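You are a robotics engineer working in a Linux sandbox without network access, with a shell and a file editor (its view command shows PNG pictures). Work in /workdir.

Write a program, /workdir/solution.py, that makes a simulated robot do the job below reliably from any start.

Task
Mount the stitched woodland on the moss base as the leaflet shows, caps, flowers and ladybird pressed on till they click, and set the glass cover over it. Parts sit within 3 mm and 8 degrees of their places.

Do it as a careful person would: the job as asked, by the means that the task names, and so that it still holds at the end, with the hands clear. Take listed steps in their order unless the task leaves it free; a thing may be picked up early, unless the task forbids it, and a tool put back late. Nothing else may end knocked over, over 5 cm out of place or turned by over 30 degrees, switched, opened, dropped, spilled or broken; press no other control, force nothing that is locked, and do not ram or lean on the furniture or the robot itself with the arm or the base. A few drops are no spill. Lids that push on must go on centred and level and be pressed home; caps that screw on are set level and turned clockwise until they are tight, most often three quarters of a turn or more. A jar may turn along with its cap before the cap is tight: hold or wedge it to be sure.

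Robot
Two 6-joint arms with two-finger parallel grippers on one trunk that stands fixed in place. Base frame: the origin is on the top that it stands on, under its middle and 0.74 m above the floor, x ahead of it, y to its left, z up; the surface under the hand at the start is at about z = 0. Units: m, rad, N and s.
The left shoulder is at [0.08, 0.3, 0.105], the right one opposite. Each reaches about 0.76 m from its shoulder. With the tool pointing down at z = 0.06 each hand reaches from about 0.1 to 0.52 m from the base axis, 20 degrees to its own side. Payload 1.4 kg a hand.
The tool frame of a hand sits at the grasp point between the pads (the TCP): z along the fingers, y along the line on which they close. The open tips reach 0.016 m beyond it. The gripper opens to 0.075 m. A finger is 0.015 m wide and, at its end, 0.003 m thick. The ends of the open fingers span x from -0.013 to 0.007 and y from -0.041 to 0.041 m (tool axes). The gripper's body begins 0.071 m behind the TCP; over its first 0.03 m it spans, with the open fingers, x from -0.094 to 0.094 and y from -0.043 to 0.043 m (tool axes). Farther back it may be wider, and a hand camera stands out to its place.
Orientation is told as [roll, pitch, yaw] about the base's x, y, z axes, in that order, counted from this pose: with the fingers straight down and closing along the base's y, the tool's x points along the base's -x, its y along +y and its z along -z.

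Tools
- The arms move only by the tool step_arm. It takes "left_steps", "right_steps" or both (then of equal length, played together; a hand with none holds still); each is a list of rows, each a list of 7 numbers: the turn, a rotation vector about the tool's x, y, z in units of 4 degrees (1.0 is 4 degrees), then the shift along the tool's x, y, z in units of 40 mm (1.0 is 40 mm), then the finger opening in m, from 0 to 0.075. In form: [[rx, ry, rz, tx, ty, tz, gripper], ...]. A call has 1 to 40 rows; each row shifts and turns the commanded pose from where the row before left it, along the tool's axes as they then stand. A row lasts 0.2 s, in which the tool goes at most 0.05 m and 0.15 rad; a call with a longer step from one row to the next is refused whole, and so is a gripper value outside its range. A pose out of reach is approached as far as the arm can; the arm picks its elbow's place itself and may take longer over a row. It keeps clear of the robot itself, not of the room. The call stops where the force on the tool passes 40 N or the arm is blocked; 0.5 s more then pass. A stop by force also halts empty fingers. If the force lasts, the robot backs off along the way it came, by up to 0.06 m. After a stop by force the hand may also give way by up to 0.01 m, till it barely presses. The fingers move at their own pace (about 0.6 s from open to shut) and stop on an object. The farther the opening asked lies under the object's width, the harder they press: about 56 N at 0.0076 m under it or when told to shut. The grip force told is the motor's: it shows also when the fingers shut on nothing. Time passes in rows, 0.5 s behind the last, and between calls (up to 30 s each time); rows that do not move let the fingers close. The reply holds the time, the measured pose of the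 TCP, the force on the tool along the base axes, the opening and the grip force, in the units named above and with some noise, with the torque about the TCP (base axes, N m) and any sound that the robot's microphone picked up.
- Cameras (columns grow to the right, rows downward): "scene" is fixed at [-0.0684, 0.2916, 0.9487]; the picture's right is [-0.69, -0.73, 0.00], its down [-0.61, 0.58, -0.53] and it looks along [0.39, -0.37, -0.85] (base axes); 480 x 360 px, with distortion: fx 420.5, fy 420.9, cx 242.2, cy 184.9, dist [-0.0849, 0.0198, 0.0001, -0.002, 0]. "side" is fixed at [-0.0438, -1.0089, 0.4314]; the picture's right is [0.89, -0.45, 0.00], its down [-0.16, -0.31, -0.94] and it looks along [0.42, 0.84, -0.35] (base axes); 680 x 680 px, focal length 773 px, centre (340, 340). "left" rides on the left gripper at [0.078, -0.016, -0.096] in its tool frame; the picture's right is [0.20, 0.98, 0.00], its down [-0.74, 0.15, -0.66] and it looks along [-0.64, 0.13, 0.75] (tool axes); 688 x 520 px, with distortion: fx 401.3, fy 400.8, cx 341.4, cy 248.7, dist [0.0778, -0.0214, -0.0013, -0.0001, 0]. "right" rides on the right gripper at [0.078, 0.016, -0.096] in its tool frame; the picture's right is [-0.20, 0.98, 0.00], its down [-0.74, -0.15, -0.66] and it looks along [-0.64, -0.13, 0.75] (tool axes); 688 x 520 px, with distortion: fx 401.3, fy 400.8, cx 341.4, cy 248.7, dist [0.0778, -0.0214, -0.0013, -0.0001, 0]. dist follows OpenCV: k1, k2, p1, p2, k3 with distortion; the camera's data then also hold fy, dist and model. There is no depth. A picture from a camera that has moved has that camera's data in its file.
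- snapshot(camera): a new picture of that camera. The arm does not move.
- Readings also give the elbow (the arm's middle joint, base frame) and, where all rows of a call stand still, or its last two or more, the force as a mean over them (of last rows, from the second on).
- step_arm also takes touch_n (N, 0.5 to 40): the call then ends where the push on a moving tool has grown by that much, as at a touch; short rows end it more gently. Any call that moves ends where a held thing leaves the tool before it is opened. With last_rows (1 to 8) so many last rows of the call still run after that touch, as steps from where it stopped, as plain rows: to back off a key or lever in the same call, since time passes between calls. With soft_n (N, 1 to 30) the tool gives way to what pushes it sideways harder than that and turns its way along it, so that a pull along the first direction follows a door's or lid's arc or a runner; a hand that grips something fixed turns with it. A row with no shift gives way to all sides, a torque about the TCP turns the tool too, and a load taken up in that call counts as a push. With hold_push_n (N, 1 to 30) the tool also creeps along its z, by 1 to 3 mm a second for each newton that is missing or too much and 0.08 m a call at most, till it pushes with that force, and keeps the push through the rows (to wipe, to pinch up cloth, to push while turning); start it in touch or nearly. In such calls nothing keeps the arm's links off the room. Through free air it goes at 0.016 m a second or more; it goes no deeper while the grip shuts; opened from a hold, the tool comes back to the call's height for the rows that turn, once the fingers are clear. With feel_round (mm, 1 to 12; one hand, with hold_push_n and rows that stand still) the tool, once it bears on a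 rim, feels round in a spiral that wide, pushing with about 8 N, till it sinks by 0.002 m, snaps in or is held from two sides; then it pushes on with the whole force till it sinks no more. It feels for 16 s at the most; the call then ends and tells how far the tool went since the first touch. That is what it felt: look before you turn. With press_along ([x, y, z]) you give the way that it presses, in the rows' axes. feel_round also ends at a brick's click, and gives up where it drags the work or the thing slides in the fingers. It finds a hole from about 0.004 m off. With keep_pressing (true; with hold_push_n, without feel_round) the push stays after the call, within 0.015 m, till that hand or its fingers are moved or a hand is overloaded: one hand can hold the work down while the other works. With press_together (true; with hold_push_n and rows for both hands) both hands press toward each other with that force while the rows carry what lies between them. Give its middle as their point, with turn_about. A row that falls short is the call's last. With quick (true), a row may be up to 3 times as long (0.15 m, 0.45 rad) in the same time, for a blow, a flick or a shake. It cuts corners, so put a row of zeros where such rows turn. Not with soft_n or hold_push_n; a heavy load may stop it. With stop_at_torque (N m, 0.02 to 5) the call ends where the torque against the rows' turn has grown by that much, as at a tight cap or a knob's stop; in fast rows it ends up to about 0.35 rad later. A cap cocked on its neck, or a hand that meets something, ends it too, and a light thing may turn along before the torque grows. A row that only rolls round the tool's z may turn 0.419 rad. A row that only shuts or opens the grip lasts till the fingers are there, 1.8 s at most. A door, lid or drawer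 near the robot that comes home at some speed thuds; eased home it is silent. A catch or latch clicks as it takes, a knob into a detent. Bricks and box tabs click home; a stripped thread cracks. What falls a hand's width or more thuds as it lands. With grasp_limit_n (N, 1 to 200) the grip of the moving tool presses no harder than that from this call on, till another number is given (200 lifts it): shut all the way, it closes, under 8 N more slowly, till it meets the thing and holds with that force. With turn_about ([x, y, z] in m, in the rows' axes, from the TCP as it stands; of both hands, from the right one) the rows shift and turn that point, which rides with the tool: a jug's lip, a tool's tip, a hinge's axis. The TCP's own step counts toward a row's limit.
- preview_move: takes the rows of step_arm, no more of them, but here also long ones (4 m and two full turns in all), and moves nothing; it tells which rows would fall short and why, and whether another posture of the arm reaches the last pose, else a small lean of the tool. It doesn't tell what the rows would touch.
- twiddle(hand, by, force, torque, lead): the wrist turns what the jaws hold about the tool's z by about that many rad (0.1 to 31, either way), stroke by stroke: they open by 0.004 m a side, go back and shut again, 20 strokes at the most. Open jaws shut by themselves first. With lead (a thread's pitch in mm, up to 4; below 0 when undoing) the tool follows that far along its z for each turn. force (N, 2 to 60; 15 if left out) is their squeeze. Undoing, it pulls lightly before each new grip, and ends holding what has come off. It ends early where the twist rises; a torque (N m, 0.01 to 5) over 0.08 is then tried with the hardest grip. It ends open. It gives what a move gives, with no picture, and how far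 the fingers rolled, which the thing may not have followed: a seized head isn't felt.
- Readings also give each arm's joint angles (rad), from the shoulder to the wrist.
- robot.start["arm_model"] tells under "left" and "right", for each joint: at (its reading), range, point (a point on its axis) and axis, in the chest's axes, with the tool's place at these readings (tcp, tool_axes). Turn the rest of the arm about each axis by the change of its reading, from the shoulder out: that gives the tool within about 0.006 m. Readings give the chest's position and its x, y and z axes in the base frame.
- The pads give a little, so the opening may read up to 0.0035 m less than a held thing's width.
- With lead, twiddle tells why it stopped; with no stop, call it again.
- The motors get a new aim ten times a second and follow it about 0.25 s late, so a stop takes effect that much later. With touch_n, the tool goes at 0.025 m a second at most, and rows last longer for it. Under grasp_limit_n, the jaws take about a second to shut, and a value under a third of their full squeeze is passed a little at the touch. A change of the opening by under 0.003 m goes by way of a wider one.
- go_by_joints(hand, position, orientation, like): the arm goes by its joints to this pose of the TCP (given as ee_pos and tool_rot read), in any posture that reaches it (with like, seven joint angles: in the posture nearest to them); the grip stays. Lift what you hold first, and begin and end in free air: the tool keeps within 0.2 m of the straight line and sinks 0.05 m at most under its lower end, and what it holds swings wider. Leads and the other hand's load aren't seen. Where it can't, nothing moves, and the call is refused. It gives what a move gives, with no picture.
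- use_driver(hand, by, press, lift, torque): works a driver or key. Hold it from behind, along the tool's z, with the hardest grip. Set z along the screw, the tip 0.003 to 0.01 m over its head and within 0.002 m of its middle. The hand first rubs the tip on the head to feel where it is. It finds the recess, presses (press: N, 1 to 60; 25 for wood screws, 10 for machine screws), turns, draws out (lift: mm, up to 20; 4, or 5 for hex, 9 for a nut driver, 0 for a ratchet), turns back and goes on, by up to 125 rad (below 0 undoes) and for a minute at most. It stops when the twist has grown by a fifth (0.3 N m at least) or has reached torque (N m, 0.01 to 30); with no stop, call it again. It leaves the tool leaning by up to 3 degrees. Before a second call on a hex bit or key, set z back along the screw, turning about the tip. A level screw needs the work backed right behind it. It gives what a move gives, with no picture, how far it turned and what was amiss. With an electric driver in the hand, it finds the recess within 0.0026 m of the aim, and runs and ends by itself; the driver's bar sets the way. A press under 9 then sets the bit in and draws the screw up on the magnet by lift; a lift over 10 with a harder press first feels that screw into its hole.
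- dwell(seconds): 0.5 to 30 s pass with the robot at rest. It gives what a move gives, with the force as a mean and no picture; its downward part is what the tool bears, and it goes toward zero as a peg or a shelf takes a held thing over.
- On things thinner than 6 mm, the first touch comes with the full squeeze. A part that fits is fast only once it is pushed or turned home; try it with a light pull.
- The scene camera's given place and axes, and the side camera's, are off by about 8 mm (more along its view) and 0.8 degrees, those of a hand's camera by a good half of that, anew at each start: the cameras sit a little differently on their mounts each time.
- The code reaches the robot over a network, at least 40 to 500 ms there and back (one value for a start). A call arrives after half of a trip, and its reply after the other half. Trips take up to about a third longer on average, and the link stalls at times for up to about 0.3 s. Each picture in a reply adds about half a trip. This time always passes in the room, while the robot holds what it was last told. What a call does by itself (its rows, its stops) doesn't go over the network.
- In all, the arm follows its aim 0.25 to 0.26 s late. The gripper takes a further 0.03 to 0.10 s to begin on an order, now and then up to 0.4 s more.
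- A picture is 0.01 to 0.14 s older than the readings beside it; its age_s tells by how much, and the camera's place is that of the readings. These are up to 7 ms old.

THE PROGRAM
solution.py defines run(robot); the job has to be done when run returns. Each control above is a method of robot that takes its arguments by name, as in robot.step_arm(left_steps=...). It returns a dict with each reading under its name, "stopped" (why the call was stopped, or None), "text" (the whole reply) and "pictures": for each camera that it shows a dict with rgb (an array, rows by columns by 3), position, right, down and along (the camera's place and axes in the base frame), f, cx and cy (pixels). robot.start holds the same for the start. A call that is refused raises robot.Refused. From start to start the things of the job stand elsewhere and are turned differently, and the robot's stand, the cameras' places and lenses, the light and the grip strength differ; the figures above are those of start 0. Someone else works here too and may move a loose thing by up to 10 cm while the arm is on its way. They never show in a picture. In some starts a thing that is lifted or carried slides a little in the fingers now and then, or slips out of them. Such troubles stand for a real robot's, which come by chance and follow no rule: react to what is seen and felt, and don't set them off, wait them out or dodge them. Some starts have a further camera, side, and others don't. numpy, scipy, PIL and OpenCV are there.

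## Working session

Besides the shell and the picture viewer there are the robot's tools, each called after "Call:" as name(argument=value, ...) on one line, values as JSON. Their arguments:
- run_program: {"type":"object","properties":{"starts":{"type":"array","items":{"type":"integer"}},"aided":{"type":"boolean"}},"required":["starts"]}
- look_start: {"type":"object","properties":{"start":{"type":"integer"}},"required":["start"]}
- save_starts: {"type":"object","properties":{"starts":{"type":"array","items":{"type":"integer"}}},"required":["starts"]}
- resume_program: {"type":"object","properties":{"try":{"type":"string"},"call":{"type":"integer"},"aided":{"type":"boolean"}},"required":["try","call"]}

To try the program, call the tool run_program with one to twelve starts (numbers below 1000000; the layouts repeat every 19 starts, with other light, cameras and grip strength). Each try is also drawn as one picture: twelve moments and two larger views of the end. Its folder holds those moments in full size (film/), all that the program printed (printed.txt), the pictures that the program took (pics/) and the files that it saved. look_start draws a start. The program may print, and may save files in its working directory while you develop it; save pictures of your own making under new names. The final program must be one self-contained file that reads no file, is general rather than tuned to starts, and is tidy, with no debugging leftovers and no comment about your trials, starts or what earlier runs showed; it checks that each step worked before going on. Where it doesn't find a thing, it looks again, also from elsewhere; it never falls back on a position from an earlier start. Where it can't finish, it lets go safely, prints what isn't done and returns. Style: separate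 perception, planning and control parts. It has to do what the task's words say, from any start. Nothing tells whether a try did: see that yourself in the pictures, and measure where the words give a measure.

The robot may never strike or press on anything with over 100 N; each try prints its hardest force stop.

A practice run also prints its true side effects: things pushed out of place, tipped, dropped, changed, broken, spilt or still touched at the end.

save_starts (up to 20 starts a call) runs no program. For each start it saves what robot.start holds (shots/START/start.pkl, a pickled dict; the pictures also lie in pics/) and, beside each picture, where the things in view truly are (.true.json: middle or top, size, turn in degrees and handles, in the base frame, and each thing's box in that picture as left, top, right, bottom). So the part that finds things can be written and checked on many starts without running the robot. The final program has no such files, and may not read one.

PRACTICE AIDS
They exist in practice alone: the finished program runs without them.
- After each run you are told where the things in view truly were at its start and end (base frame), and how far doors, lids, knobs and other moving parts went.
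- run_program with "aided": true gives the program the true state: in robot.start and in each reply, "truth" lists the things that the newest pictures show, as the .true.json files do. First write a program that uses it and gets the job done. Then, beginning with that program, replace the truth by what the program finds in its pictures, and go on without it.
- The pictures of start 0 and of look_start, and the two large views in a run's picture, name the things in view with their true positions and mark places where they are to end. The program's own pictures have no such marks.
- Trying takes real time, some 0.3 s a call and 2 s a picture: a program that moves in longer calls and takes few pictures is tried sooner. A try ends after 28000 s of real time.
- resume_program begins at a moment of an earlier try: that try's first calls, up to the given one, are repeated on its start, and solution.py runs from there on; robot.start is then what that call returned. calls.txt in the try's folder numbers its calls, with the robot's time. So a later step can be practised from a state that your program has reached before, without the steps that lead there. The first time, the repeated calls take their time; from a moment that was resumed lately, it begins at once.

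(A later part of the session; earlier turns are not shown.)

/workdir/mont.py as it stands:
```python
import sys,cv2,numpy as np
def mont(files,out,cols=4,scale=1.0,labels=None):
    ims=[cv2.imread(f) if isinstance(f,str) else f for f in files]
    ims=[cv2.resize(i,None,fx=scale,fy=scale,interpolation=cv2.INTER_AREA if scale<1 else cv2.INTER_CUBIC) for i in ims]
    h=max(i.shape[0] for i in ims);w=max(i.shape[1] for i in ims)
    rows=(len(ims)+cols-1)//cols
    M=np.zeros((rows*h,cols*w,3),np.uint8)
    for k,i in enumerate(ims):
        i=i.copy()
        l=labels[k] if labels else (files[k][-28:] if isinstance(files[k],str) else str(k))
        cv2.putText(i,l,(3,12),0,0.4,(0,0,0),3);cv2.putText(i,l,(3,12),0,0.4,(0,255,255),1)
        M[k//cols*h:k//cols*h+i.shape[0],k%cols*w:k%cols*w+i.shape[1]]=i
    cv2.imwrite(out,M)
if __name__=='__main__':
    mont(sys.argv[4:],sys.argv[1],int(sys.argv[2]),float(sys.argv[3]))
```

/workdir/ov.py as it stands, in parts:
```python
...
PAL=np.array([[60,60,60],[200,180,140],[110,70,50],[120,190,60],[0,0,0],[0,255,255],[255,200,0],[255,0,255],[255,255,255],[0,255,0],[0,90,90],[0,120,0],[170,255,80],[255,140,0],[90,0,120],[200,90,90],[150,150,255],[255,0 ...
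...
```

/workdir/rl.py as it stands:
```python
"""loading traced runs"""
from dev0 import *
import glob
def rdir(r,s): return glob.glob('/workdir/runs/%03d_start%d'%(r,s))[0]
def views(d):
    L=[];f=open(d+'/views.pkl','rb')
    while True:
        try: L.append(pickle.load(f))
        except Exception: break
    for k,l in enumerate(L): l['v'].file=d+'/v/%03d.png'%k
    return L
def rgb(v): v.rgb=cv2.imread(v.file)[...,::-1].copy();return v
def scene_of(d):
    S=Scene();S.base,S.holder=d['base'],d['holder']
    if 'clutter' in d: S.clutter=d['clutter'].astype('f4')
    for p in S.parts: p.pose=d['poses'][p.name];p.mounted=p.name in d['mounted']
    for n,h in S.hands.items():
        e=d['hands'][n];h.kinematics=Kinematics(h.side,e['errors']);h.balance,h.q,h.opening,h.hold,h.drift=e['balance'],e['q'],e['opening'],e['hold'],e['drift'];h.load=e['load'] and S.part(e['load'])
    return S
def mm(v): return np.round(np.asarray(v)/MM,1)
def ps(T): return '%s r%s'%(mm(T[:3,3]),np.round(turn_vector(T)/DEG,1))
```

View /workdir/v/a.png

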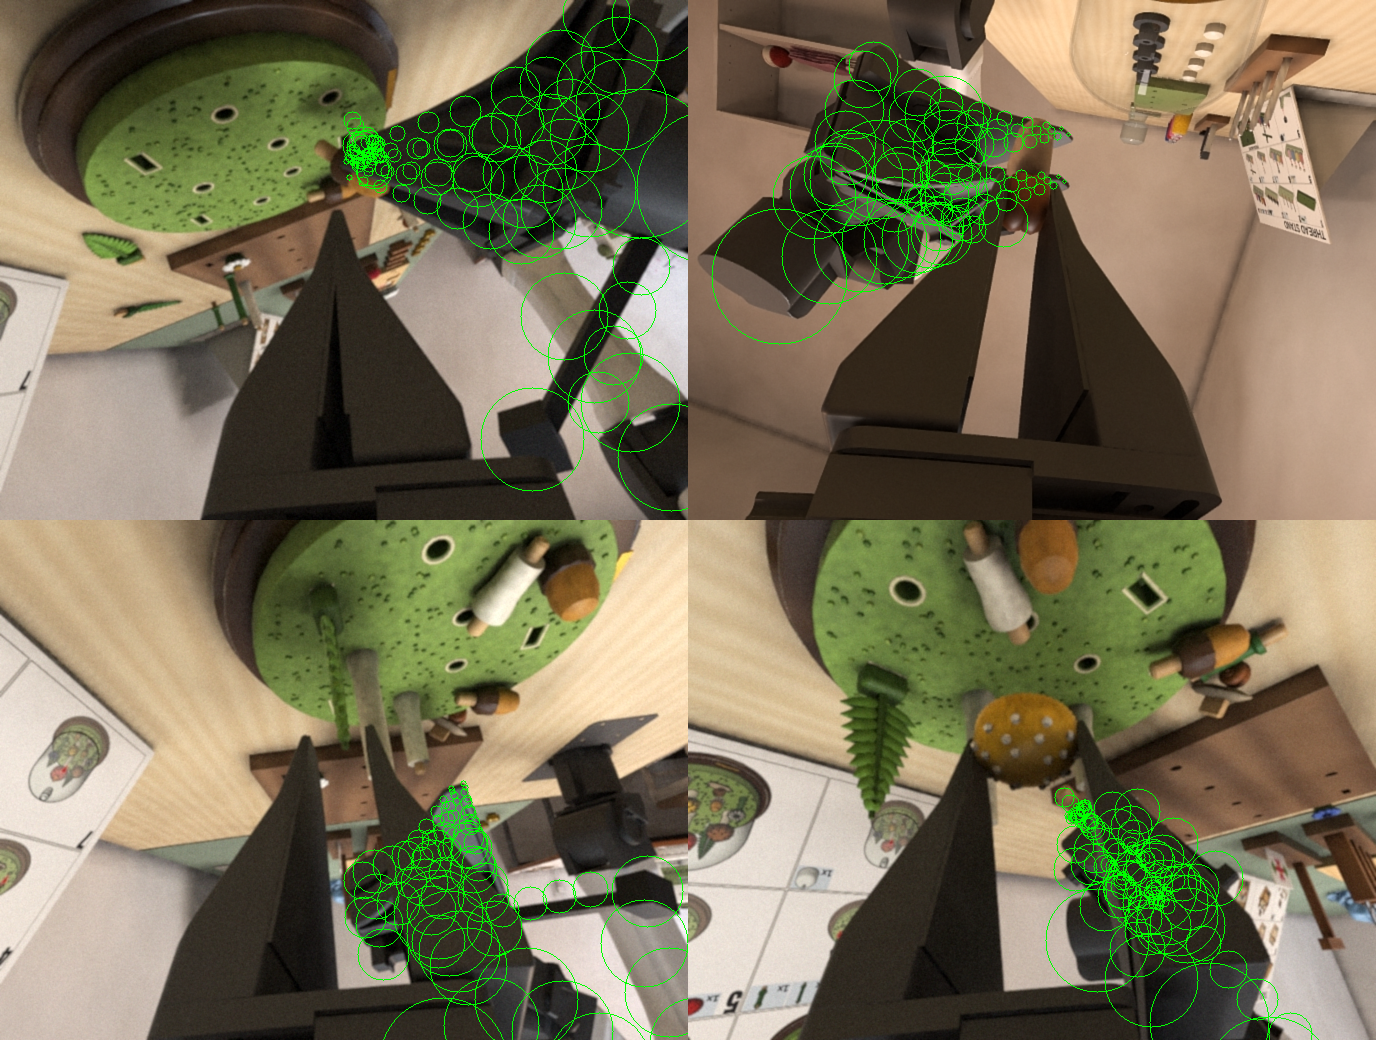

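```bash
cd /workdir && cat ov.py; cat nn/label.py; cat nn/lab2.py; cat nn/edge.py
```

```text
from dev0 import *
sys.path.insert(0,'/workdir/nn')
from mont import mont
PAL=np.array([[60,60,60],[200,180,140],[110,70,50],[120,190,60],[0,0,0],[0,255,255],[255,200,0],[255,0,255],[255,255,255],[0,255,0],[0,90,90],[0,120,0],[170,255,80],[255,140,0],[90,0,120],[200,90,90],[150,150,255],[255,0,0],[150,60,0],[255,255,0],[255,100,160],[0,200,150],[220,220,255],[0,0,255],[130,130,130],[30,30,90]]+[[255,120,120]]*230,np.uint8)
def tile(v,shape,pose,S=200,seg=True,lines=True,half=None):
    rgb=v.rgb if v.rgb is not None and v.rgb.size else cv2.imread(v.file)[...,::-1]
    px=v.project(apply(pose,shape.corners));c=(px.min(0)+px.max(0))/2;h=half or max(np.ptp(px,axis=0).max()*.62,14);z=S/2/h
    M=np.array([[z,0,S/2-z*c[0]],[0,z,S/2-z*c[1]]]);out=[]
    P,pix,n,m=outline(v,shape,pose)
    for im in [rgb]+([PAL[v.labels].repeat(2,0).repeat(2,1)] if seg else []):
        t=cv2.warpAffine(np.ascontiguousarray(im[...,::-1]),M,(S,S),flags=cv2.INTER_CUBIC if im is rgb else cv2.INTER_NEAREST)
        if lines:
          for p,nn in zip(pix,n):
            a=p*z+M[:,2];cv2.line(t,tuple(np.rint(a).astype(int)),tuple(np.rint(a).astype(int)),(255,255,0) if im is rgb else (255,0,0))
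        out.append(t)
    return np.vstack(out)
import sys;sys.path.insert(0,'/workdir/nn')
from edge import *
BG,DARK,IGN=24,25,255
def hull(v,P,k=1):
    m=np.zeros((520,688),np.uint8);loc=(P-v.eye)@v.pose[:3,:3];z=loc[:,2]
    if (z<.02).any():
        a,b=loc[z>=.02],loc[z<.02]
        if not len(a): return m>0
        t=(a[:,None,2:]-.02)/(a[:,None,2:]-b[None,:,2:]);loc=np.vstack([a,(a[:,None]+(b[None]-a[:,None])*t).reshape(-1,3)])
    h=cv2.convexHull((loc[:,:2]/loc[:,2:]).astype(np.float32))[:,0];h=np.concatenate([np.linspace(a,b,8) for a,b in zip(h,np.roll(h,-1,0))])
    px=v.project(np.c_[h,np.ones(len(h))],np.eye(4));cv2.fillPoly(m,[np.rint(px).astype(np.int32)],1);return m>0
def er(m,k): return cv2.erode(m.astype(np.uint8),cv2.getStructuringElement(2,(2*k+1,)*2))>0
def di(m,k): return cv2.dilate(m.astype(np.uint8),cv2.getStructuringElement(2,(2*k+1,)*2))>0
def box(x,y,z): return np.array(list(itertools.product(x,y,z)),float)
def cyl(c,r,z): return np.array([[c[0]+r*np.cos(a),c[1]+r*np.sin(a),h] for a in np.arange(32)*np.pi/16 for h in z])
def inside(px):
    h=cv2.convexHull(px.astype(np.float32))[:,0];lo=np.maximum(np.floor(h.min(0)),0).astype(int);hi=np.minimum(np.ceil(h.max(0))+1,[688,520]).astype(int)
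    if (hi<=lo).any(): return np.zeros((0,2),int)
    g=np.stack(np.meshgrid(np.arange(lo[0],hi[0]),np.arange(lo[1],hi[1])),-1).reshape(-1,2);n=(np.roll(h,-1,0)-h)[:,::-1]*[1,-1]
    return g[(g@n.T<=(n*h).sum(1)).all(1)]
def ball_depth(v,balls,grow=.006):
    D=np.full((520,688),9,np.float32);d=norm(balls[:,:3]-v.eye,axis=1);z=(balls[:,:3]-v.eye)@v.pose[:3,2];px=v.project(balls[:,:3])
    for k in np.argsort(-(d-balls[:,3])):
        if z[k]>.35*d[k]: cv2.circle(D,tuple(np.rint(px[k]).astype(int)),int(400*(balls[k,3]+grow)*d[k]/z[k]**2),float(d[k]-balls[k,3]),-1)
    return D
def paint_parts(v,S,items):
    L=np.zeros((520,688),np.uint8);D=np.full((520,688),9,np.float32)
    for sh,pose in sorted(items,key=lambda i:-norm(apply(i[1],i[0].middle)-v.eye)+0*(i[0].kind=='cover')):
        if not v.contains(v.project(apply(pose,sh.corners)),-30).any(): continue
        d=view_shift(v,sh,pose);eh=apply(inverse(pose),v.eye)[2];l=np.zeros_like(L);dd=np.full_like(D,9)
        if sh.kind=='cover':
            P=apply(pose,turn_z(np.arange(1500)*np.pi/750)[:,:3,0]*COVER_RADIUS+Z*RING_HEIGHT);px=v.project(P)+d;z=norm(P-v.eye,axis=1);big=np.zeros((1560,2064),np.uint8)
            for p,zz in zip(px[v.contains(px,-5)],z[v.contains(px,-5)]): cv2.circle(big,tuple(np.rint((3*p+1)*16).astype(int)),int(48*420*RING_THICKNESS/2/zz),int(min(zz*250,255)),-1,shift=4)
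            m=big[1::3,1::3];l[m>0]=6;dd[m>0]=m[m>0]/250
        for m,c in sorted(sh.pieces,key=lambda p:-max(p[1][:,2].min()-eh,eh-p[1][:,2].max())):
            P=apply(pose,c)
            if m==7 and pose[2,2]>.9 and c[:,2].min()==0:
                g=S.ground_distance(pose[:3,3])
                if g<-.0105: continue
                P=apply(pose,np.maximum(c,[-1,-1,-g if g<-.004 else 0]))
            px=v.project(P)+d
            if m==0 or not v.contains(px,-400).all(): continue
            g=inside(px)
            if not len(g): continue
            z=norm(P-v.eye,axis=1);A=np.linalg.lstsq(np.c_[px,np.ones(len(px))],z,rcond=None)[0]
            l[g[:,1],g[:,0]]=m;dd[g[:,1],g[:,0]]=np.clip(g@A[:2]+A[2],z.min(),z.max())
        yx=np.argwhere(l>0)
        if not len(yx): continue
        r=v.rays(yx[:,::-1]);back=np.arange(.004+(.6*np.ptp(sh.corners[:,0]) if sh.kind!='cover' else .004),.1,.008);Q=v.eye+r[:,None]*(dd[l>0][:,None]-back)[...,None]
        hid=((S.ground_distance(Q)<-.0005)&(Q[...,2]>0)).any(1);l[tuple(yx[hid].T)]=IGN
        k=(l>0)&(dd<D);L[k]=l[k];D[k]=dd[k]
    return L,D
_B={}
def ground(v,S,sy,prior,W=np.eye(4)):
    key=tuple(v.focal)+tuple(v.centre)
    if key not in _B: _B.clear();_B[key]=v.bearings(np.stack(np.meshgrid(np.arange(688.),np.arange(520.)),-1)).reshape(520,688,3).astype(np.float32)
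    pose=inverse(W)@v.pose;r=_B[key]@pose[:3,:3].T;p=pose[:3,3]+r*(-pose[2,3]/np.minimum(r[...,2:],-1e-3));x,y=p[...,0],p[...,1]-sy
    f=cv2.GaussianBlur(v.rgb,(0,0),.8).astype(np.float32)+4;rg,gb=np.log(f[...,0]/f[...,1]),np.log(f[...,1]/f[...,2])
    c=S.base[:3,3];base=hull(v,cyl(c,.106,[0,.014]))|hull(v,cyl(c,.089,[0,.034]));hold=hull(v,apply(S.holder,box([-.113,.113],[-.135,.135],[0,.018])))&~base
    wood=(abs(rg-.2)<.11)&(abs(gb-.3)<.15)&(f[...,0]>55);open_=(x>-.07)&(x<.72)&(y<.17)&(y>-.8)&~di(base|hold,4)
    return dict(x=x,y=y,f=f,rg=rg,gb=gb,base=base,hold=hold,wood=wood,open=open_)
import sys;sys.path.insert(0,'/workdir/nn')
from label import *
import lib0
CC=pickle.load(open('CC.pkl','rb'));O=pickle.load(open('nn/poses2.pkl','rb'));R=np.memmap('nn/real1.u8',np.uint8,'r').reshape(-1,520,688,4);k=0;out=open('nn/real2b.u8','wb');show=[];cnt=0
fixed=np.array([[.06,s*.3,z,.045] for s in(1,-1) for z in(.03,.07,.11,.15)]+[[-.32*max(z-.06,0),0,z,.042] for z in np.arange(.02,.5,.03)])
for run,C in CC.items():
    n=int(run.split('start')[1]);o=O[run];V=[v for v in C.views if v.opening<.004];rep={l['file']:l['r'] for l in lib0.load(run)}
    if run in('runs/006_start0','runs/006_start1'): V+=[l['v'] for l in pickle.load(open('runs/011_start%d/log.pkl'%n,'rb'))[:30 if n==0 else 39]]
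    if len(o['poses'])<17: k+=len(V);continue
    S=Scene();S.base=C.base;S.holder=o['W']@shift([.337,o['sy']-.035,0]);items=[(S.part(a).shape,p) for a,p in o['poses'].items()]
    for h in SIDES:
        U=[v for v in V if v.hand==h];bal=colour_balance([R[k+i,...,:3] for i,v in enumerate(U) if hasattr(v,'file')]);print(n,h,(np.array([180,153,117])/bal).round(),end=' ');oh=S.other(S.hands[h]);oh.kinematics=C.arms[oh.name]
        for v in U:
            old=np.array(R[k,...,3]);v.rgb=np.clip(R[k,...,:3]*bal+.5,0,255).astype(np.uint8);k+=1;v.size=np.array([688,520]);v.segments=(np.where(old[None,::2,::2]==4,4,0).astype(np.uint8),None)
            r=rep.get(getattr(v,'file',''));q=np.array([.7*oh.side,-.3,1.35,1.3,0,0])
            if r: a,b,c=r[oh.name+'_tool_rot'];q=backward(oh.side,shift(r[oh.name+'_ee_pos'])@turn_z(c)@turn_y(b)@turn_x(a)@TOOL_DOWN)
            RD=ball_depth(v,np.vstack([oh.balls(q),fixed,placed(C.arms[h].frames(v.q)[0],LINK_BALLS[0])]))
            g=ground(v,S,o['sy'],old,o['W']);P,D=paint_parts(v,S,items);L=old.copy();f=g['f'];loose=(old==IGN)|(old==BG);L[old==IGN]=BG
            zone=di((old==0)|(old==DARK),3);cov=o['poses']['cover'];glass=hull(v,apply(cov,S.part('cover').shape.corners))
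            L[loose&g['open']&(er(g['wood'],1)&(~zone|(old==IGN))|(glass|(old==IGN))&(RD>8)&(f[...,0]>70)&(g['x']<.47)&(g['x']>.11))]=1
            L[loose&er(g['hold'],3)&(g['rg']>.22)]=2;L[loose&er(g['base'],3)&(RD>8)&~di(old==4,3)]=3
            dark=(f.max(-1)<75)&(abs(g['rg']-.08)<.14)&(abs(g['gb']-.06)<.14)
            L[er(dark,1)&(RD<9)&(old!=4)]=4;L[(RD<9)&(L==0)]=BG
            m=(P>0)&(old!=4);L[m]=P[m];L[m&(di(old==4,2)&(f.max(-1)<70))]=4;L[di(m,2)&(RD<cv2.erode(D,np.ones((5,5))))&(L!=4)]=IGN
            out.write(np.dstack([v.rgb,L]).tobytes());cnt+=1
            if cnt%45==7: show+=[v.rgb[...,::-1],PAL[L][...,::-1]]
            v.rgb=v.F=None
    print()
print(cnt);mont(show[:24],'v/a.png',6,.42)
"""classical edge fit, for labelling"""
import sys;sys.path.insert(0,'/workdir')
from ov import *
import sol
def feat(v):
    if getattr(v,'F',None) is None:
        rgb=v.rgb if v.rgb is not None and v.rgb.size else cv2.imread(v.file)[...,::-1]
        v.F=cv2.GaussianBlur(np.log(rgb.astype(np.float32)+120)@np.float32([[.6,4,0],[.6,-4,4],[.6,0,-4]]),(0,0),.7)
    return v.F
def profile(v,shape,pose,reach):
    sol.RING_THICKNESS=.003;P,px,n,m=outline(v,shape,pose);sol.RING_THICKNESS=RING_THICKNESS;k=v.contains(px,reach+1)&(v.material_at(px+3*n)!=ROBOT)&(v.material_at(px-2*n)!=ROBOT);P,px,n,m=P[k],px[k],n[k],m[k]
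    st=np.arange(-round(reach*2)-1,round(reach*2)+2)/2
    if not len(P): return P,n,st[1:-1],np.zeros((0,len(st)-2))
    f=sample(feat(v),px[:,None]+n[:,None]*st[:,None]);g=norm(f[:,2:]-f[:,:-2],axis=-1)
    if shape.kind=='cover': g=np.where((m==6)[:,None],np.maximum((f[:,2:]-f[:,:-2])@[.7,0,-.7],0),g*.5)
    return P,n,st[1:-1],g
def grad_edges(v,shape,pose,reach):
    P,n,st,g=profile(v,shape,pose,reach)
    if not len(P): return P,n,np.zeros(0)
    pk=np.zeros_like(g);pk[:,1:-1]=g[:,1:-1]*(g[:,1:-1]>=g[:,2:])*(g[:,1:-1]>=g[:,:-2]);k=np.clip((pk*np.exp(-(st/reach)**2)).argmax(1),1,len(st)-2);i=np.arange(len(k));a,b,c=g[i,k-1],g[i,k],g[i,k+1]
    return P,n,np.where(pk[i,k]>.03,st[k]+.25*(a-c)/np.minimum(a-2*b+c,-1e-6),np.nan)
def gfit(*a,**k):
    old=sol.find_edges;sol.find_edges=grad_edges
    try: return sol.fit_pose(*a,**k)
    finally: sol.find_edges=old
def gscore(shape,V,pose):
    g=np.concatenate([profile(v,shape,pose,.5)[3].max(1) for v in V]);return np.minimum(g,.2).sum()/(len(g)+10)/.2
def view_shift(v,shape,pose,prior=.8):
    d=np.zeros(2);c=v.centre
    for reach in (3.5,2.5):
        v.centre=c+d;P,n,m=grad_edges(v,shape,pose,reach);v.centre=c;k=~np.isnan(m);A=np.c_[n[k],np.ones(k.sum())];m=m[k];x=np.zeros(3)
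        for s in (2,1,.6):
            w=A.T/(1+((m-A@x)/s)**2)*.5;x=np.linalg.solve(w@A+np.diag([prior**-2,prior**-2,10]),w@m-np.r_[d,0]/prior**2)
        d=d+x[:2]
    return d
def truth_name(t):
    h=t['size'][2]*1000;n=t['name']
    return n
```

```bash
cd /workdir && cat nn/train.py; cat nn/sprites.py | head -150; ls -la nn; df -h . | tail -1
```

```text
"""python3 nn/train.py OUT STEPS LR INIT|- real files(name:weight)..."""
import sys;sys.path.insert(0,'/workdir')
from dev0 import *
from numpy.lib.stride_tricks import sliding_window_view as swv
import ctypes;ctypes.CDLL('libc.so.6').mallopt(-3,1<<30);ctypes.CDLL('libc.so.6').mallopt(-1,1<<30)
rng=np.random.default_rng();f32=np.float32;N=96;K=24
LAY=[(3,12,24),(1,96,32),(3,32,32),(1,128,48),(3,48,48),(1,192,40),(3,40,40),(1,40,48),(3,48,32),(3,32,24),(3,24,32),(3,48,48),(3,40,40),(3,48,48),(3,32,32),(1,32,K)]
ORDER=[0,1,2,3,4,11,5,6,12,7,13,8,14,9,10,15]
LUT=(np.log(np.arange(256)+16.)-4.8).astype(f32);MIX=np.array([[.6,.6,.6],[3,-3,0],[0,3,-3]],f32)
def prep(rgb): return cv2.transform(cv2.LUT(rgb,LUT),MIX)
def cols(x):
    n,h,w,c=x.shape;p=np.zeros((n,h+2,w+2,c),f32);p[:,1:-1,1:-1]=x
    return swv(p,(3,3,c),(1,2,3)).reshape(-1,9*c)
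def s2d(x): n,h,w,c=x.shape;return x.reshape(n,h//2,2,w//2,2*c).swapaxes(2,3).reshape(n,h//2,w//2,4*c)
def d2s(x): n,h,w,c=x.shape;return x.reshape(n,h,w,2,c//2).swapaxes(2,3).reshape(n,2*h,2*w,c//4)
def up(x): return x.repeat(2,2).repeat(2,1)
def dn(g): g=g[:,::2]+g[:,1::2];return g[:,:,::2]+g[:,:,1::2]
def net(W,x,G=None):
    T={}
    def L(i,x,relu=True):
        c=cols(x) if LAY[i][0]==3 else x.reshape(-1,x.shape[-1]);y=c@W[i][:-1];y+=W[i][-1]
        if relu: np.maximum(y,0,out=y)
        if G: T[i]=(c,y if relu else None)
        return y.reshape(*x.shape[:3],-1)
    def B(i,g):
        c,y=T[i];s=g.shape;g=g.reshape(-1,s[-1])
        if y is not None: g=g*(y>0)
        G[i][:-1]+=c.T@g;G[i][-1]+=np.ones(len(g),f32)@g;k,ci,co=LAY[i]
        if i: return (g@W[i][:-1].T if k==1 else cols(g.reshape(s))@W[i][:-1].reshape(9,ci,co)[::-1].swapaxes(1,2).reshape(-1,ci)).reshape(*s[:3],-1)
    R=lambda i,x:x+L(i,x);RB=lambda i,g:g+B(i,g)
    a=L(0,s2d(x));b=R(2,L(1,s2d(a)));c=R(11,R(4,L(3,s2d(b))));d=R(12,R(6,L(5,s2d(c))))
    out=L(15,L(10,a+up(L(9,R(14,b+up(L(8,R(13,c+up(L(7,d))))))))),False)
    def back(g):
        ga=B(10,B(15,g));gb=RB(14,B(9,dn(ga)));gc=RB(13,B(8,dn(gb)));gd=B(7,dn(gc))
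        gc+=d2s(B(5,RB(6,RB(12,gd))));gb+=d2s(B(3,RB(4,RB(11,gc))));ga+=d2s(B(1,RB(2,gb)));B(0,ga)
    return out,back
HARD=np.zeros((256,K),f32);HARD[:K]=np.eye(K)/4
def grad(out,lab):
    z=np.ascontiguousarray(out.reshape(-1,K).T);z-=z.max(0);np.maximum(z,-30,out=z);p=np.exp(z,out=z);p/=p.sum(0)
    l=s2d(lab[...,None]).reshape(-1,4).T;i=np.arange(p.shape[1]);g=p*((l!=255).sum(0)*.25).astype(f32);loss=0
    for r in l:
        k=r<K;g[r[k],i[k]]-=.25;loss-=np.log(p[r[k],i[k]]).sum()/4
    for code,S in((24,[0,1,2,3,4]),(25,[0,4])):
        w=((l==code).sum(0)*.25).astype(f32);g[S]-=p[S]*(w/p[S].sum(0))
    pl=((l>4)&(l<K)).any(0);g*=np.maximum(np.where(pl,f32(1),f32(.4)),np.minimum(20*p[5:].sum(0),1))
    return np.ascontiguousarray(g.T).reshape(out.shape),loss/len(i)
class Data:
    def __init__(s,files):
        s.R=[np.memmap(f.split(':')[0],np.uint8,'r').reshape(-1,520,688,4) for f in files];w=np.array([float(f.split(':')[1]) for f in files]);s.w=w/w.sum();s.info={}
        s.S=[(a[1],cv2.imdecode(a[2],0)) for a in pickle.load(open('/workdir/nn/sprites.pkl','rb'))]
    def get(s):
        U=rng.uniform;r=rng.choice(len(s.R),p=s.w);k=rng.integers(len(s.R[r]));R=np.asarray(s.R[r][k])
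        if (r,k) not in s.info:
            q=R[::4,::4];t=q[(q[...,3]==1)&(q[...,0]>=q[...,1])][:,:3];t=np.median(t,0) if len(t)>50 else np.array([180,153,117.])
            if t[0]>250: t=np.maximum(t,t[2]*np.array([1.45,1.27,1]))
            s.info[r,k]=(t/[225,188,140],[rng.permutation(np.argwhere(q[...,3]==c))[:12]*4 for c in np.unique(q[...,3]) if 4<c<K for _ in range({8:5,16:2,6:2,5:2,9:2}.get(c,1))])
        gain,spots=s.info[r,k];real=len(spots) and U()<.68;n=N if U()<.6 else int(N*U(.7,1.4))
        for _ in range(3):
            y,x=rng.choice(spots[rng.integers(len(spots))])-n//2+rng.integers(-30,30,2) if real else (rng.integers(-20,540-n),rng.integers(-20,708-n))
            y,x=min(max(y,0),520-n),min(max(x,0),688-n);C=R[y:y+n,x:x+n];l=C[::12,::12,3]
            if real or ((l==4)|(l==255)).mean()<.7 and ((l==1).mean()<.97 or U()<.5): break
        im=C[...,:3].astype(f32);lab=C[...,3].copy()
        if n!=N: im=cv2.resize(im,(N,N));lab=cv2.resize(lab,(N,N),interpolation=cv2.INTER_NEAREST_EXACT)
        sig=U(.3,1.);noise=np.empty((N,N,3),f32);cv2.randn(noise.reshape(N,-1),0,1);noise=cv2.GaussianBlur(noise+noise[...,:1]*f32(U(0,1.5)),(3,3),U(.3,.7));grain=noise*f32(U(0,3.5));gain=gain*np.exp(rng.normal(-.03,.1))
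        def over(rgb,a,shadow):
            nonlocal im
            if shadow:
                sh=cv2.resize(cv2.GaussianBlur(cv2.warpAffine(a,np.array([[.25,0,U(-1,1)-.37],[0,.25,U(-1,1)-.37]]),(N//4,N//4)),(0,0),U(.4,2.5)),(N,N));im*=(1-f32(shadow)*sh)[...,None]
            a=a[...,None];im=im*(1-a)+rgb+grain*a
        if U()<.07:
            rad=U(50,300);an=U(0,7);asp=U(.25,1);yy,xx=np.mgrid[:N,:N].astype(f32)-f32(U(10,86));t=U(0,7)
            u=xx*f32(np.cos(an))+yy*f32(np.sin(an))+f32(rad*np.cos(t));v=(yy*f32(np.cos(an))-xx*f32(np.sin(an)))/f32(asp)+f32(rad*np.sin(t));h=np.hypot(u,v)+.01;d=(h-rad)*h/(np.hypot(u,v/asp)+.01);w=rad/94*1.5
            a=cv2.GaussianBlur(np.clip(w+.5-abs(d),0,1),(0,0),sig);sh=U(.6,1.05)+U(0,.6)*np.exp(-(d/w*1.5)**2)*(.5+.5*np.sin(u/rad*5+an))**2;hz=U(0,.3)
            over(((a*sh)[...,None]*([165,112,30]*gain)*(1-hz)+a[...,None]*hz*170*gain).astype(f32),a,U(0,.4));lab[abs(d)<w]=6
        c=U(15,81,2);sc=np.exp(U(np.log(.7),np.log(3.8)))/3
        for j in range(rng.choice([0,0,0,1] if real else [0,1,1,2,2,3,4])):
            S,Ls=s.S[rng.integers(len(s.S))];h,w=S.shape[:2];z=sc*U(.85,1.15);c=U(10,86,2) if U()<.6 else c+rng.normal(0,50*sc,2)
            M=cv2.getRotationMatrix2D((0,0),U(0,360),z);M[:,2]=c-M[:,:2]@[w/2,h*U(.1,.9)]
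            if z<.8: S=cv2.GaussianBlur(S,(0,0),.35/z)
            P=cv2.GaussianBlur(cv2.warpAffine(S,M,(N,N)).astype(f32),(0,0),sig);M[:,2]-=M[:,:2]@[.25,.25];M[:,:2]/=2;l=cv2.warpAffine(Ls,M,(N,N),flags=cv2.INTER_NEAREST)
            over(P[...,:3]*(1.275*gain).astype(f32),np.ascontiguousarray(P[...,3])/255,U(0,.55) if U()<.7 else 0);lab=np.where(l>0,l,lab)
        if not real and U()<.25:
            F=np.asarray(s.R[0][rng.integers(len(s.R[0]))])[150:350,240:440]
            for j in range(rng.integers(1,3)):
                M=cv2.getRotationMatrix2D((0,0),U(0,360),U(.6,1.3));M[:,2]=c+rng.normal(0,22,2)-M[:,:2]@[100,60];a=cv2.GaussianBlur(cv2.warpAffine((F[...,3]==4).astype(f32),M,(N,N)),(0,0),sig+.3)
                over(cv2.warpAffine(cv2.erode(F[...,:3],None),M,(N,N))*a[...,None],a,U(0,.4));lab[a>.5]=4
        if U()<.25: im=cv2.GaussianBlur(im,(0,0),U(.4,1.))
        m=np.eye(3)+(np.eye(3)-1/3)*rng.normal(0,.05);m=m*np.exp(rng.normal(0,.11)+rng.normal(0,.018,3))[:,None]
        im=cv2.transform(im,np.c_[m,np.full(3,rng.normal(0,4))])+noise[::-1]*f32(max(U(-2,3),0));im=np.clip(im,0,255).astype(np.uint8)
        if U()<.5: im,lab=im[::-1],lab[::-1]
        if U()<.5: im,lab=im[:,::-1],lab[:,::-1]
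        if U()<.5: im,lab=im.swapaxes(0,1),lab.T
        return np.ascontiguousarray(im),lab
def ortho(g):
    x=g/(norm(g)+1e-12);t=x.shape[0]>x.shape[1];x=x.T if t else x
    for _ in range(5): a=x@x.T;x=3.4445*x+(-4.775*a+2.0315*a@a)@x
    return x.T if t else x
def grow(W): return W if len(W)==len(LAY) else W[:11]+[rng.normal(0,.002,(k*k*a+1,b)).astype(f32) for k,a,b in LAY[11:15]]+W[11:]
if __name__=='__main__':
    name,steps,lr0,init=sys.argv[1],int(sys.argv[2]),float(sys.argv[3]),sys.argv[4];D=Data(sys.argv[5:])
    W=grow(pickle.load(open(init,'rb'))) if init!='-' else [np.vstack([rng.normal(0,(1.2/(k*k*a))**.5,(k*k*a,b)),np.zeros(b)]).astype(f32) for k,a,b in LAY]
    Mo=[w*0 for w in W];V=[w*0 for w in W];t0=time.time();acc=[]
    for it in range(1,steps+1):
        G=[w*0 for w in W]
        for mb in range(8):
            b=[D.get() for _ in range(2)];out,back=net(W,np.array([prep(x[0]) for x in b]),G);g,l=grad(out,np.array([x[1] for x in b]));back(g);acc.append(l)
        lr=lr0*min(it/100,1,(steps-it+1)/steps/.7);gn=np.sqrt(sum((g*g).sum() for g in G))
        for i,(w,g,m,v) in enumerate(zip(W,G,Mo,V)):
            g/=gn;m+=.08*(g-m);v+=.01*(g*g-v);u=m/(np.sqrt(v/(1-.99**it))+1e-9)
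            if i<len(W)-1: u[:-1]=ortho((.92*m+.08*g)[:-1])*(.25*max(w.shape)**.5)
            else: u*=2
            w[:-1]*=1-lr*.03;w-=lr*u
        if it%250==0 or it==20: print(it,round(time.time()-t0),np.mean(acc).round(4),flush=True);acc=[];pickle.dump(W,open(name,'wb'))
"""detailed synthetic pictures of the parts, labelled with the silhouettes of the plain models"""
import sys;sys.path.insert(0,'/workdir')
from dev0 import *
rng=np.random.default_rng(0);D=.17
COL=dict(wood=(176,124,72),stalk=(222,196,152),stem=(62,96,36),collar0=(42,66,30),collar1=(56,78,26),frond0=(58,100,38),frond1=(98,134,40),nut=(180,112,42),husk=(72,44,28),shell=(142,70,36),snail=(160,128,94),red=(200,38,36),brown=(135,66,40),yellow=(228,160,32),ladybird=(225,66,22),calyx=(58,92,36),white=(238,220,200),blue=(66,84,156),brass=(170,116,34),dot=(236,212,182),black=(36,26,22),navy=(36,30,58),gold=(226,158,34),under=(215,185,140))
def rev(prof,smooth=0,f=None):
    prof=np.array(prof,float);s=np.r_[0,np.cumsum(norm(np.diff(prof,axis=0),axis=1))];t=np.arange(0,s[-1],D)
    r,z=np.interp(t,s,prof[:,0]),np.interp(t,s,prof[:,1]);dr,dz=np.gradient(r),np.gradient(z)
    if smooth:
        from scipy.ndimage import gaussian_filter1d as g;dr,dz=g(dr,smooth/D),g(dz,smooth/D)
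    n=(2*np.pi*r/D).astype(int)+1;i=np.repeat(np.arange(len(t)),n);a=np.concatenate([np.arange(k)*2*np.pi/k for k in n]);rr=r[i]*(1 if f is None else f(a))
    return np.c_[rr*np.cos(a),rr*np.sin(a),z[i]],unit(np.c_[dz[i]*np.cos(a),dz[i]*np.sin(a),-dr[i]])
def ball(r): a=np.linspace(-np.pi/2,np.pi/2,12);return rev(np.c_[r*np.cos(a),r*np.sin(a)],.3)
def tf(s,T,sc=(1,1,1)): return apply(T,s[0]*sc),unit(s[1]/sc)@T[:3,:3].T
def poly(V,rounding=0):
    h=ConvexHull(V);P=[];N=[];vn=np.zeros_like(V)
    for s,e in zip(h.simplices,h.equations): vn[s]+=e[:3]*norm(np.cross(V[s[1]]-V[s[0]],V[s[2]]-V[s[0]]))
    for s,e in zip(h.simplices,h.equations):
        k=int(norm(np.cross(V[s[1]]-V[s[0]],V[s[2]]-V[s[0]]))/D**2*1.2)+3;w=rng.dirichlet([1,1,1],k);P.append(w@V[s]);N.append(unit(e[:3]*(1-rounding)+rounding*w@unit(vn[s])))
    return np.vstack(P),np.vstack(N)
def prof(piece):
    V=piece[1][::24]*1000;return [(0,V[0,2])]+[(v[0],v[2]) for v in V]+([(0,V[-1,2])] if V[-1,0]>.01 else [])
def spindle(L,w): return rev([(0,0),(w*.7,L*.15),(w,L*.42),(w*.75,L*.72),(0.2,L)],.7)
def detail(p):
    k=p.shape.kind;S=p.shape.pieces;H=p.shape.height*1000;M=lambda i:MATERIALS[S[i][0]];O=[]
    if k in('stalk','stem','acorn'): O=[(M(i),rev(prof(S[i]),.3)) for i in range(len(S))]
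    if k=='fern':
        j=int(H<90);O=[('wood',poly(S[0][1]*1000)),('collar%d'%j,poly(S[1][1]*1000,1)),('collar%d'%j,rev([(2.6,24),(1.1,H),(0,H)]))]
        n=10 if j==0 else 9
        for t in np.linspace(0,1,n):
            for s in(1,-1):
                L=18-13.5*t;a=(70-40*t**1.5)*DEG;O.append(('frond%d'%j,tf(spindle(L,3.0),shift([s*-.3,0,29.8+(H-38)*t])@turn_y(s*a),(1,.85,1))))
    if k=='snail':
        O=[('wood',poly(S[0][1]*1000)),('snail',poly(S[1][1]*1000,.8))]
        for s in(1,-1):
            V=S[2][1]*1000;V=V[V[:,1]>0];V=np.vstack([V,V[-4:]*[1.25,0,1]+[.5,-.5,0]])*[1,s,1];P,N=poly(V,.9)
            rr=np.hypot(P[:,0]+4.5,P[:,2]-26);ph=np.log(rr+.5)*9-np.arctan2(P[:,2]-26,P[:,0]+4.5);N=unit(N+.5*(np.sin(ph)*abs(N[:,1])/(rr+.3))[:,None]*((P-[-4.5,0,26])*[1,0,1]))
            O+=[('shell',(P,N)),('husk',tf(ball(1),shift([-4.5,s*6.2,26]))),('snail',tf(rev([(.65,0),(.65,7),(0,7)]),shift([16,s*2,17.5])@turn_y(.45)@turn_x(-s*.25)))]
    hole=lambda r:rev([(0,6),(r,6),(r,0)])
    if k=='cap':
        pr=prof(S[0]);R=pr[1][0];h=pr[-1][1];O=[(M(0),rev(pr[1:],1.5)),('UNDER',rev([(3.2,0),(R,0)])),('husk',hole(3.2))]
        for e,n in((.28,11),(.68,8),(1.05,4)):
            for a in np.arange(n)*2*np.pi/n+rng.uniform(0,1)+rng.normal(0,.06,n): O.append(('dot',tf(ball(1.55),shift([(R-.45)*np.cos(e)*np.cos(a),(R-.45)*np.cos(e)*np.sin(a),8+(h-8.45)*np.sin(e)]))))
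        if len(S)>1: O.append(('brass',rev(prof(S[1]),.5)))
    if k=='ladybird':
        O=[('ladybird',rev([(2.4,0)]+prof(S[0])[1:],1)),('husk',hole(2.4)),('black',tf(ball(3.2),shift([6.6,0,4])))]
        for x,y,z in((4.3,3.5,11.4),(-2,5,11.6),(-1,8.4,6.5)): O+=[('black',tf(ball(1.25),shift([x,s*y,z]))) for s in(1,-1)]
    if k=='flower':
        O=[('calyx',rev([(3.2,0),(8.7,0),(12,10.5),(0,10.5)],f=lambda a:1.02-.05*abs(np.sin(6*a)))),('black',hole(3.2))];c='gold' if M(1)=='white' else 'navy'
        for a in np.arange(12)*np.pi/6: O.append((M(1),tf(rev([(0,1),(2.4,5),(3.1,10),(2.4,12.8),(.3,15)],.4),shift([0,0,12.5])@turn_z(a)@turn_y(np.pi/2),(.72,1,1))))
        for a in np.arange(7)*np.pi/3: O.append((c,tf(ball(1.9),shift([3*np.cos(a)*(a>0),3*np.sin(a),15.3]))))
    return O
K={p.name:p for p in make_kit()}
SETS=[[n] for n in K if n not in('cover','outer acorn')]+[[K[n].seat,n] for n in K if isinstance(K[n].seat,str) and n!='ladybird']+[['tall stalk','red cap','ladybird']]
def sprites(names,count,k=3.):
    O=[];pieces=[];z=0
    for n in names:
        O+=[(c,tf(s,shift([0,0,z]))) for c,s in detail(K[n])];pieces+=[(m,V*1000+[0,0,z]) for m,V in K[n].shape.pieces[:None if n==names[-1] else -1]];z+=K[n].shape.pieces[-1][1][:,2].min()*1000
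    P=np.vstack([s[0] for c,s in O]).astype(np.float32);N=np.vstack([s[1] for c,s in O]).astype(np.float32);cols=sorted({c for c,s in O});C=np.concatenate([np.full(len(s[0]),cols.index(c)) for c,s in O])
    out=[]
    for it in range(count):
        planted=pieces[0][0]==MATERIAL['wood'] and (len(names)>1 or rng.random()<.25)
        up=planted or rng.random()<(.15 if 'fern' in names[0] else .65)
        el=np.arcsin(rng.uniform(-.05,1)) if up and rng.random()<.6 else rng.uniform(.7,1.55) if up else np.arcsin(rng.uniform(-1,1)*(1 if rng.random()<.5 else .7));az=rng.uniform(0,7)
        if 'fern' in names[0] and not up and rng.random()<.7: az=np.pi/2+rng.normal(0,.5)
        e=np.array([np.cos(el)*np.cos(az),np.cos(el)*np.sin(az),np.sin(el)]);r=unit(np.cross(Z,e));R=np.array([r,np.cross(-e,r),-e]).astype(np.float32)
        sel=np.flatnonzero((N@e>-.25)&((P[:,2]>=12) if planted else True));L=P[sel]@R.T;lo=L[:,:2].min(0)-1.5;px=np.rint((L[:,:2]-lo)*k).astype(int);w,h=px.max(0)+5
        o=np.argsort(-L[:,2]);idx=np.full((h,w),-1);idx[px[o,1],px[o,0]]=sel[o];m=idx>=0;n=N[idx];p=P[idx];dep=np.where(m,p@R[2],1e3).astype(np.float32)
        main=[c for c in cols if c in('red','brown','yellow')]
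        alb=np.array([(np.array(COL[(main[0] if rng.random()<.6 else 'under') if c=='UNDER' else c])/255.)**2.2*np.exp(rng.normal(0,.1)+rng.normal(0,.04,3)) for c in cols])[C[idx]]
        U=Z if up else unit(e+rng.normal(0,.6,3));amb=rng.uniform(.15,.5);li=amb+(rng.uniform(.55,.85)-amb)*(n@U*.5+.5);sp=0
        for j in range(2):
            l=unit(U+rng.normal(0,.8,3));a=rng.uniform(0,.45);li=li+a*np.maximum(n@l,0);sp=sp+a*rng.uniform(0,.15)*np.maximum(n@unit(l+e),0)**rng.uniform(6,30)
        ao=0
        for d in rng.normal(0,6,(14,2)).astype(int): ao=ao+np.clip((dep-np.roll(dep,d,(0,1)))*.3-.4,0,1)/14
        li=li*(1-rng.uniform(.3,1)*cv2.blur((ao*m).astype(np.float32),(3,3)))
        hgt=p@U-(P[sel]@U).min();li=li*(1-rng.uniform(0,.55)*np.exp(-np.maximum(hgt,0)/rng.uniform(3,12)))
        tex=sum(np.sin(p@rng.normal(0,.9,3)+rng.uniform(0,7)) for _ in range(8))*rng.uniform(.005,.035)
        sp=sp*np.where(np.array([c=='brass' for c in cols])[C[idx]],12,1)+rng.uniform(0,.012)*np.maximum(n@U,0)**2
        rgb=np.clip((alb*(li*(1+tex))[...,None]+sp[...,None]*[1,.85,.7])**(1/2.2)*200,0,255)*m[...,None]
        lab=np.zeros((h*2,w*2),np.uint8)
        for mat,V in (pieces[planted:] if el>0 else pieces[planted:][::-1]): cv2.fillConvexPoly(lab,cv2.convexHull(np.rint((((V@R.T)[:,:2]-lo)*k*2+.5)*16).astype(np.int32)),int(mat),8,4)
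        out.append((names,np.dstack([rgb,m*255]).astype(np.uint8),cv2.imencode('.png',lab)[1]))
    return out
if __name__=='__main__':
    A=[]
    for s in SETS: A+=sprites(s,30 if len(s)>1 else 200 if s[0] in('snail','inner acorn') else 110)
    pickle.dump(A,open('nn/sprites.pkl','wb'));print(len(A))
    from mont import mont
    mont([np.where(a[1][...,3:]>0,cv2.convertScaleAbs(a[1][...,2::-1],alpha=1.275),np.uint8([130,170,205])) for a in A[::50]],'v/c.png',14,.75,['']*99)
total 1808444
drwxr-xr-x  2 agent agent      4096 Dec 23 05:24 .
drwxr-xr-x 12 agent agent      4096 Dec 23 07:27 ..
-rw-r--r--  1 agent agent      2117 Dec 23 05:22 edge.py
-rw-r--r--  1 agent agent      7706 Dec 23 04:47 lab1.py
-rw-r--r--  1 agent agent      2654 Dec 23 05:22 lab2.py
-rw-r--r--  1 agent agent      4499 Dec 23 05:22 label.py
-rw-r--r--  1 agent agent       625 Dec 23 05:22 pack.py
-rw-r--r--  1 agent agent  12452684 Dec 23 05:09 poses2.pkl
-rw-r--r--  1 agent agent      2341 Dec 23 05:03 poses2.py
-rw-r--r--  1 agent agent      2010 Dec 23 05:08 poses2b.py
-rw-r--r--  1 agent agent 957365760 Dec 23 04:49 real1.u8
-rw-r--r--  1 agent agent 779916800 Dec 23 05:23 real2.u8
-rw-r--r--  1 agent agent 100624721 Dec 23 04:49 sprites.pkl
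-rw-r--r--  1 agent agent      7954 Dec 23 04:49 sprites.py
-rw-r--r--  1 agent agent      8515 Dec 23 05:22 train.py
-rw-r--r--  1 agent agent    378983 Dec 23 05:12 w1.pkl
-rw-r--r--  1 agent agent    378983 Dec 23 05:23 w2.pkl
-rw-r--r--  1 agent agent    640203 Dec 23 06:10 w3.pkl
/dev/vda        252G  5.7G   76G   7% /
```

```bash
cd /workdir && cat > t_seg.py <<'E'
from rl import *
from ov import PAL
r,s=map(int,sys.argv[1:3]);L=views(rdir(r,s));T=[]
for k in map(int,sys.argv[3:]):
    l=L[k];v=rgb(l['v']);v.balance=L[-1]['state']['hands'][v.hand]['balance']
    a=v.rgb[:300,144:544,::-1].copy();cv2.putText(a,'%d %s'%(k,l['tag'][-14:]),(3,14),0,.5,(0,255,255));T.append(np.vstack([a,PAL[v.labels].repeat(2,0).repeat(2,1)[:300,144:544,::-1]]))
cv2.imwrite('v/a.png',np.vstack([np.hstack(T[i:i+4]) for i in range(0,len(T),4)]))
E
grep "> mount\|> pick\|> hand_over" -A12 runs/013_start3/trace.txt | grep "> mount\|> pick\|look\|hand_over" | awk '/look/{if(p)print p,$NF;p=""} />/{p=$5" "$6" "$7" "$8}' | tr '\n' ';'
```

```text
pick ('left', 'inner acorn', #52;mount ('left', 'inner acorn') #54;mount ('left', 'inner acorn') #72;mount ('left', 'inner acorn') #90;mount ('left', 'inner acorn') #96;mount ('left', 'inner acorn') #114;pick ('left', 'inner acorn', #130;mount ('left', 'inner acorn') #132;pick ('left', 'outer acorn', #136;mount ('left', 'outer acorn') #138;mount ('left', 'outer acorn') #156;mount ('left', 'outer acorn') #174;pick ('left', 'snail', '[155.1 #182;mount ('left', 'snail')  #184;hand_over left   #188;hand_over left   #190;hand_over left   #192;hand_over left   #194;hand_over left   #196;pick ('left', 'short stalk', #198;mount ('left', 'short stalk') #200;mount ('left', 'short stalk') #218;mount ('left', 'short stalk') #236;mount ('left', 'short stalk') #254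;mount ('left', 'short stalk') #272;mount ('left', 'short stalk') #290;pick ('left', 'medium stalk', #308;mount ('left', 'medium stalk') #310;mount ('left', 'medium stalk') #328;mount ('left', 'medium stalk') #346;mount ('left', 'medium stalk') #364;mount ('left', 'medium stalk') #382;mount ('left', 'medium stalk') #394;pick ('left', 'tall stalk', #415;mount ('left', 'tall stalk') #417;pick ('left', 'tall fern', #429;hand_over left   #431;hand_over left   #433;mount ('right', 'tall fern') #436;mount ('right', 'tall fern') #446;mount ('right', 'tall fern') #448;mount ('right', 'tall fern') #450;mount ('right', 'tall fern') #452;pick ('left', 'short fern', #454;hand_over left   #456;mount ('right', 'short fern') #459;mount ('right', 'short fern') #477;mount ('right', 'short fern') #495;mount ('right', 'short fern') #513;mount ('right', 'short fern') #531;pick ('left', 'short stem', #561;mount ('left', 'short stem') #563;mount ('left', 'short stem') #581;mount ('left', 'short stem') #591;mount ('left', 'short stem') #593;mount ('left', 'short stem') #595;mount ('left', 'short stem') #597;pick ('left', 'tall stem', #599;mount ('left', 'tall stem') #601;mount ('left', 'tall stem') #619;mount ('left', 'tall stem') #637;mount ('left', 'tall stem') #655;mount ('left', 'tall stem') #673;mount ('left', 'tall stem') #691;pick ('right', 'yellow cap', #709;mount ('right', 'yellow cap') #711;mount ('right', 'yellow cap') #729;mount ('right', 'yellow cap') #747;mount ('right', 'yellow cap') #765;mount ('right', 'yellow cap') #783;mount ('right', 'yellow cap') #801;pick ('left', 'white flower', #819;
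```

```bash
cd /workdir && python3 t_seg.py 13 3 56 57 184 185 202 203 419 420; cp v/a.png v/b.png;  python3 t_seg.py 13 3 461 462 565 566 603 604 713 714
```

```text
(no output)
```

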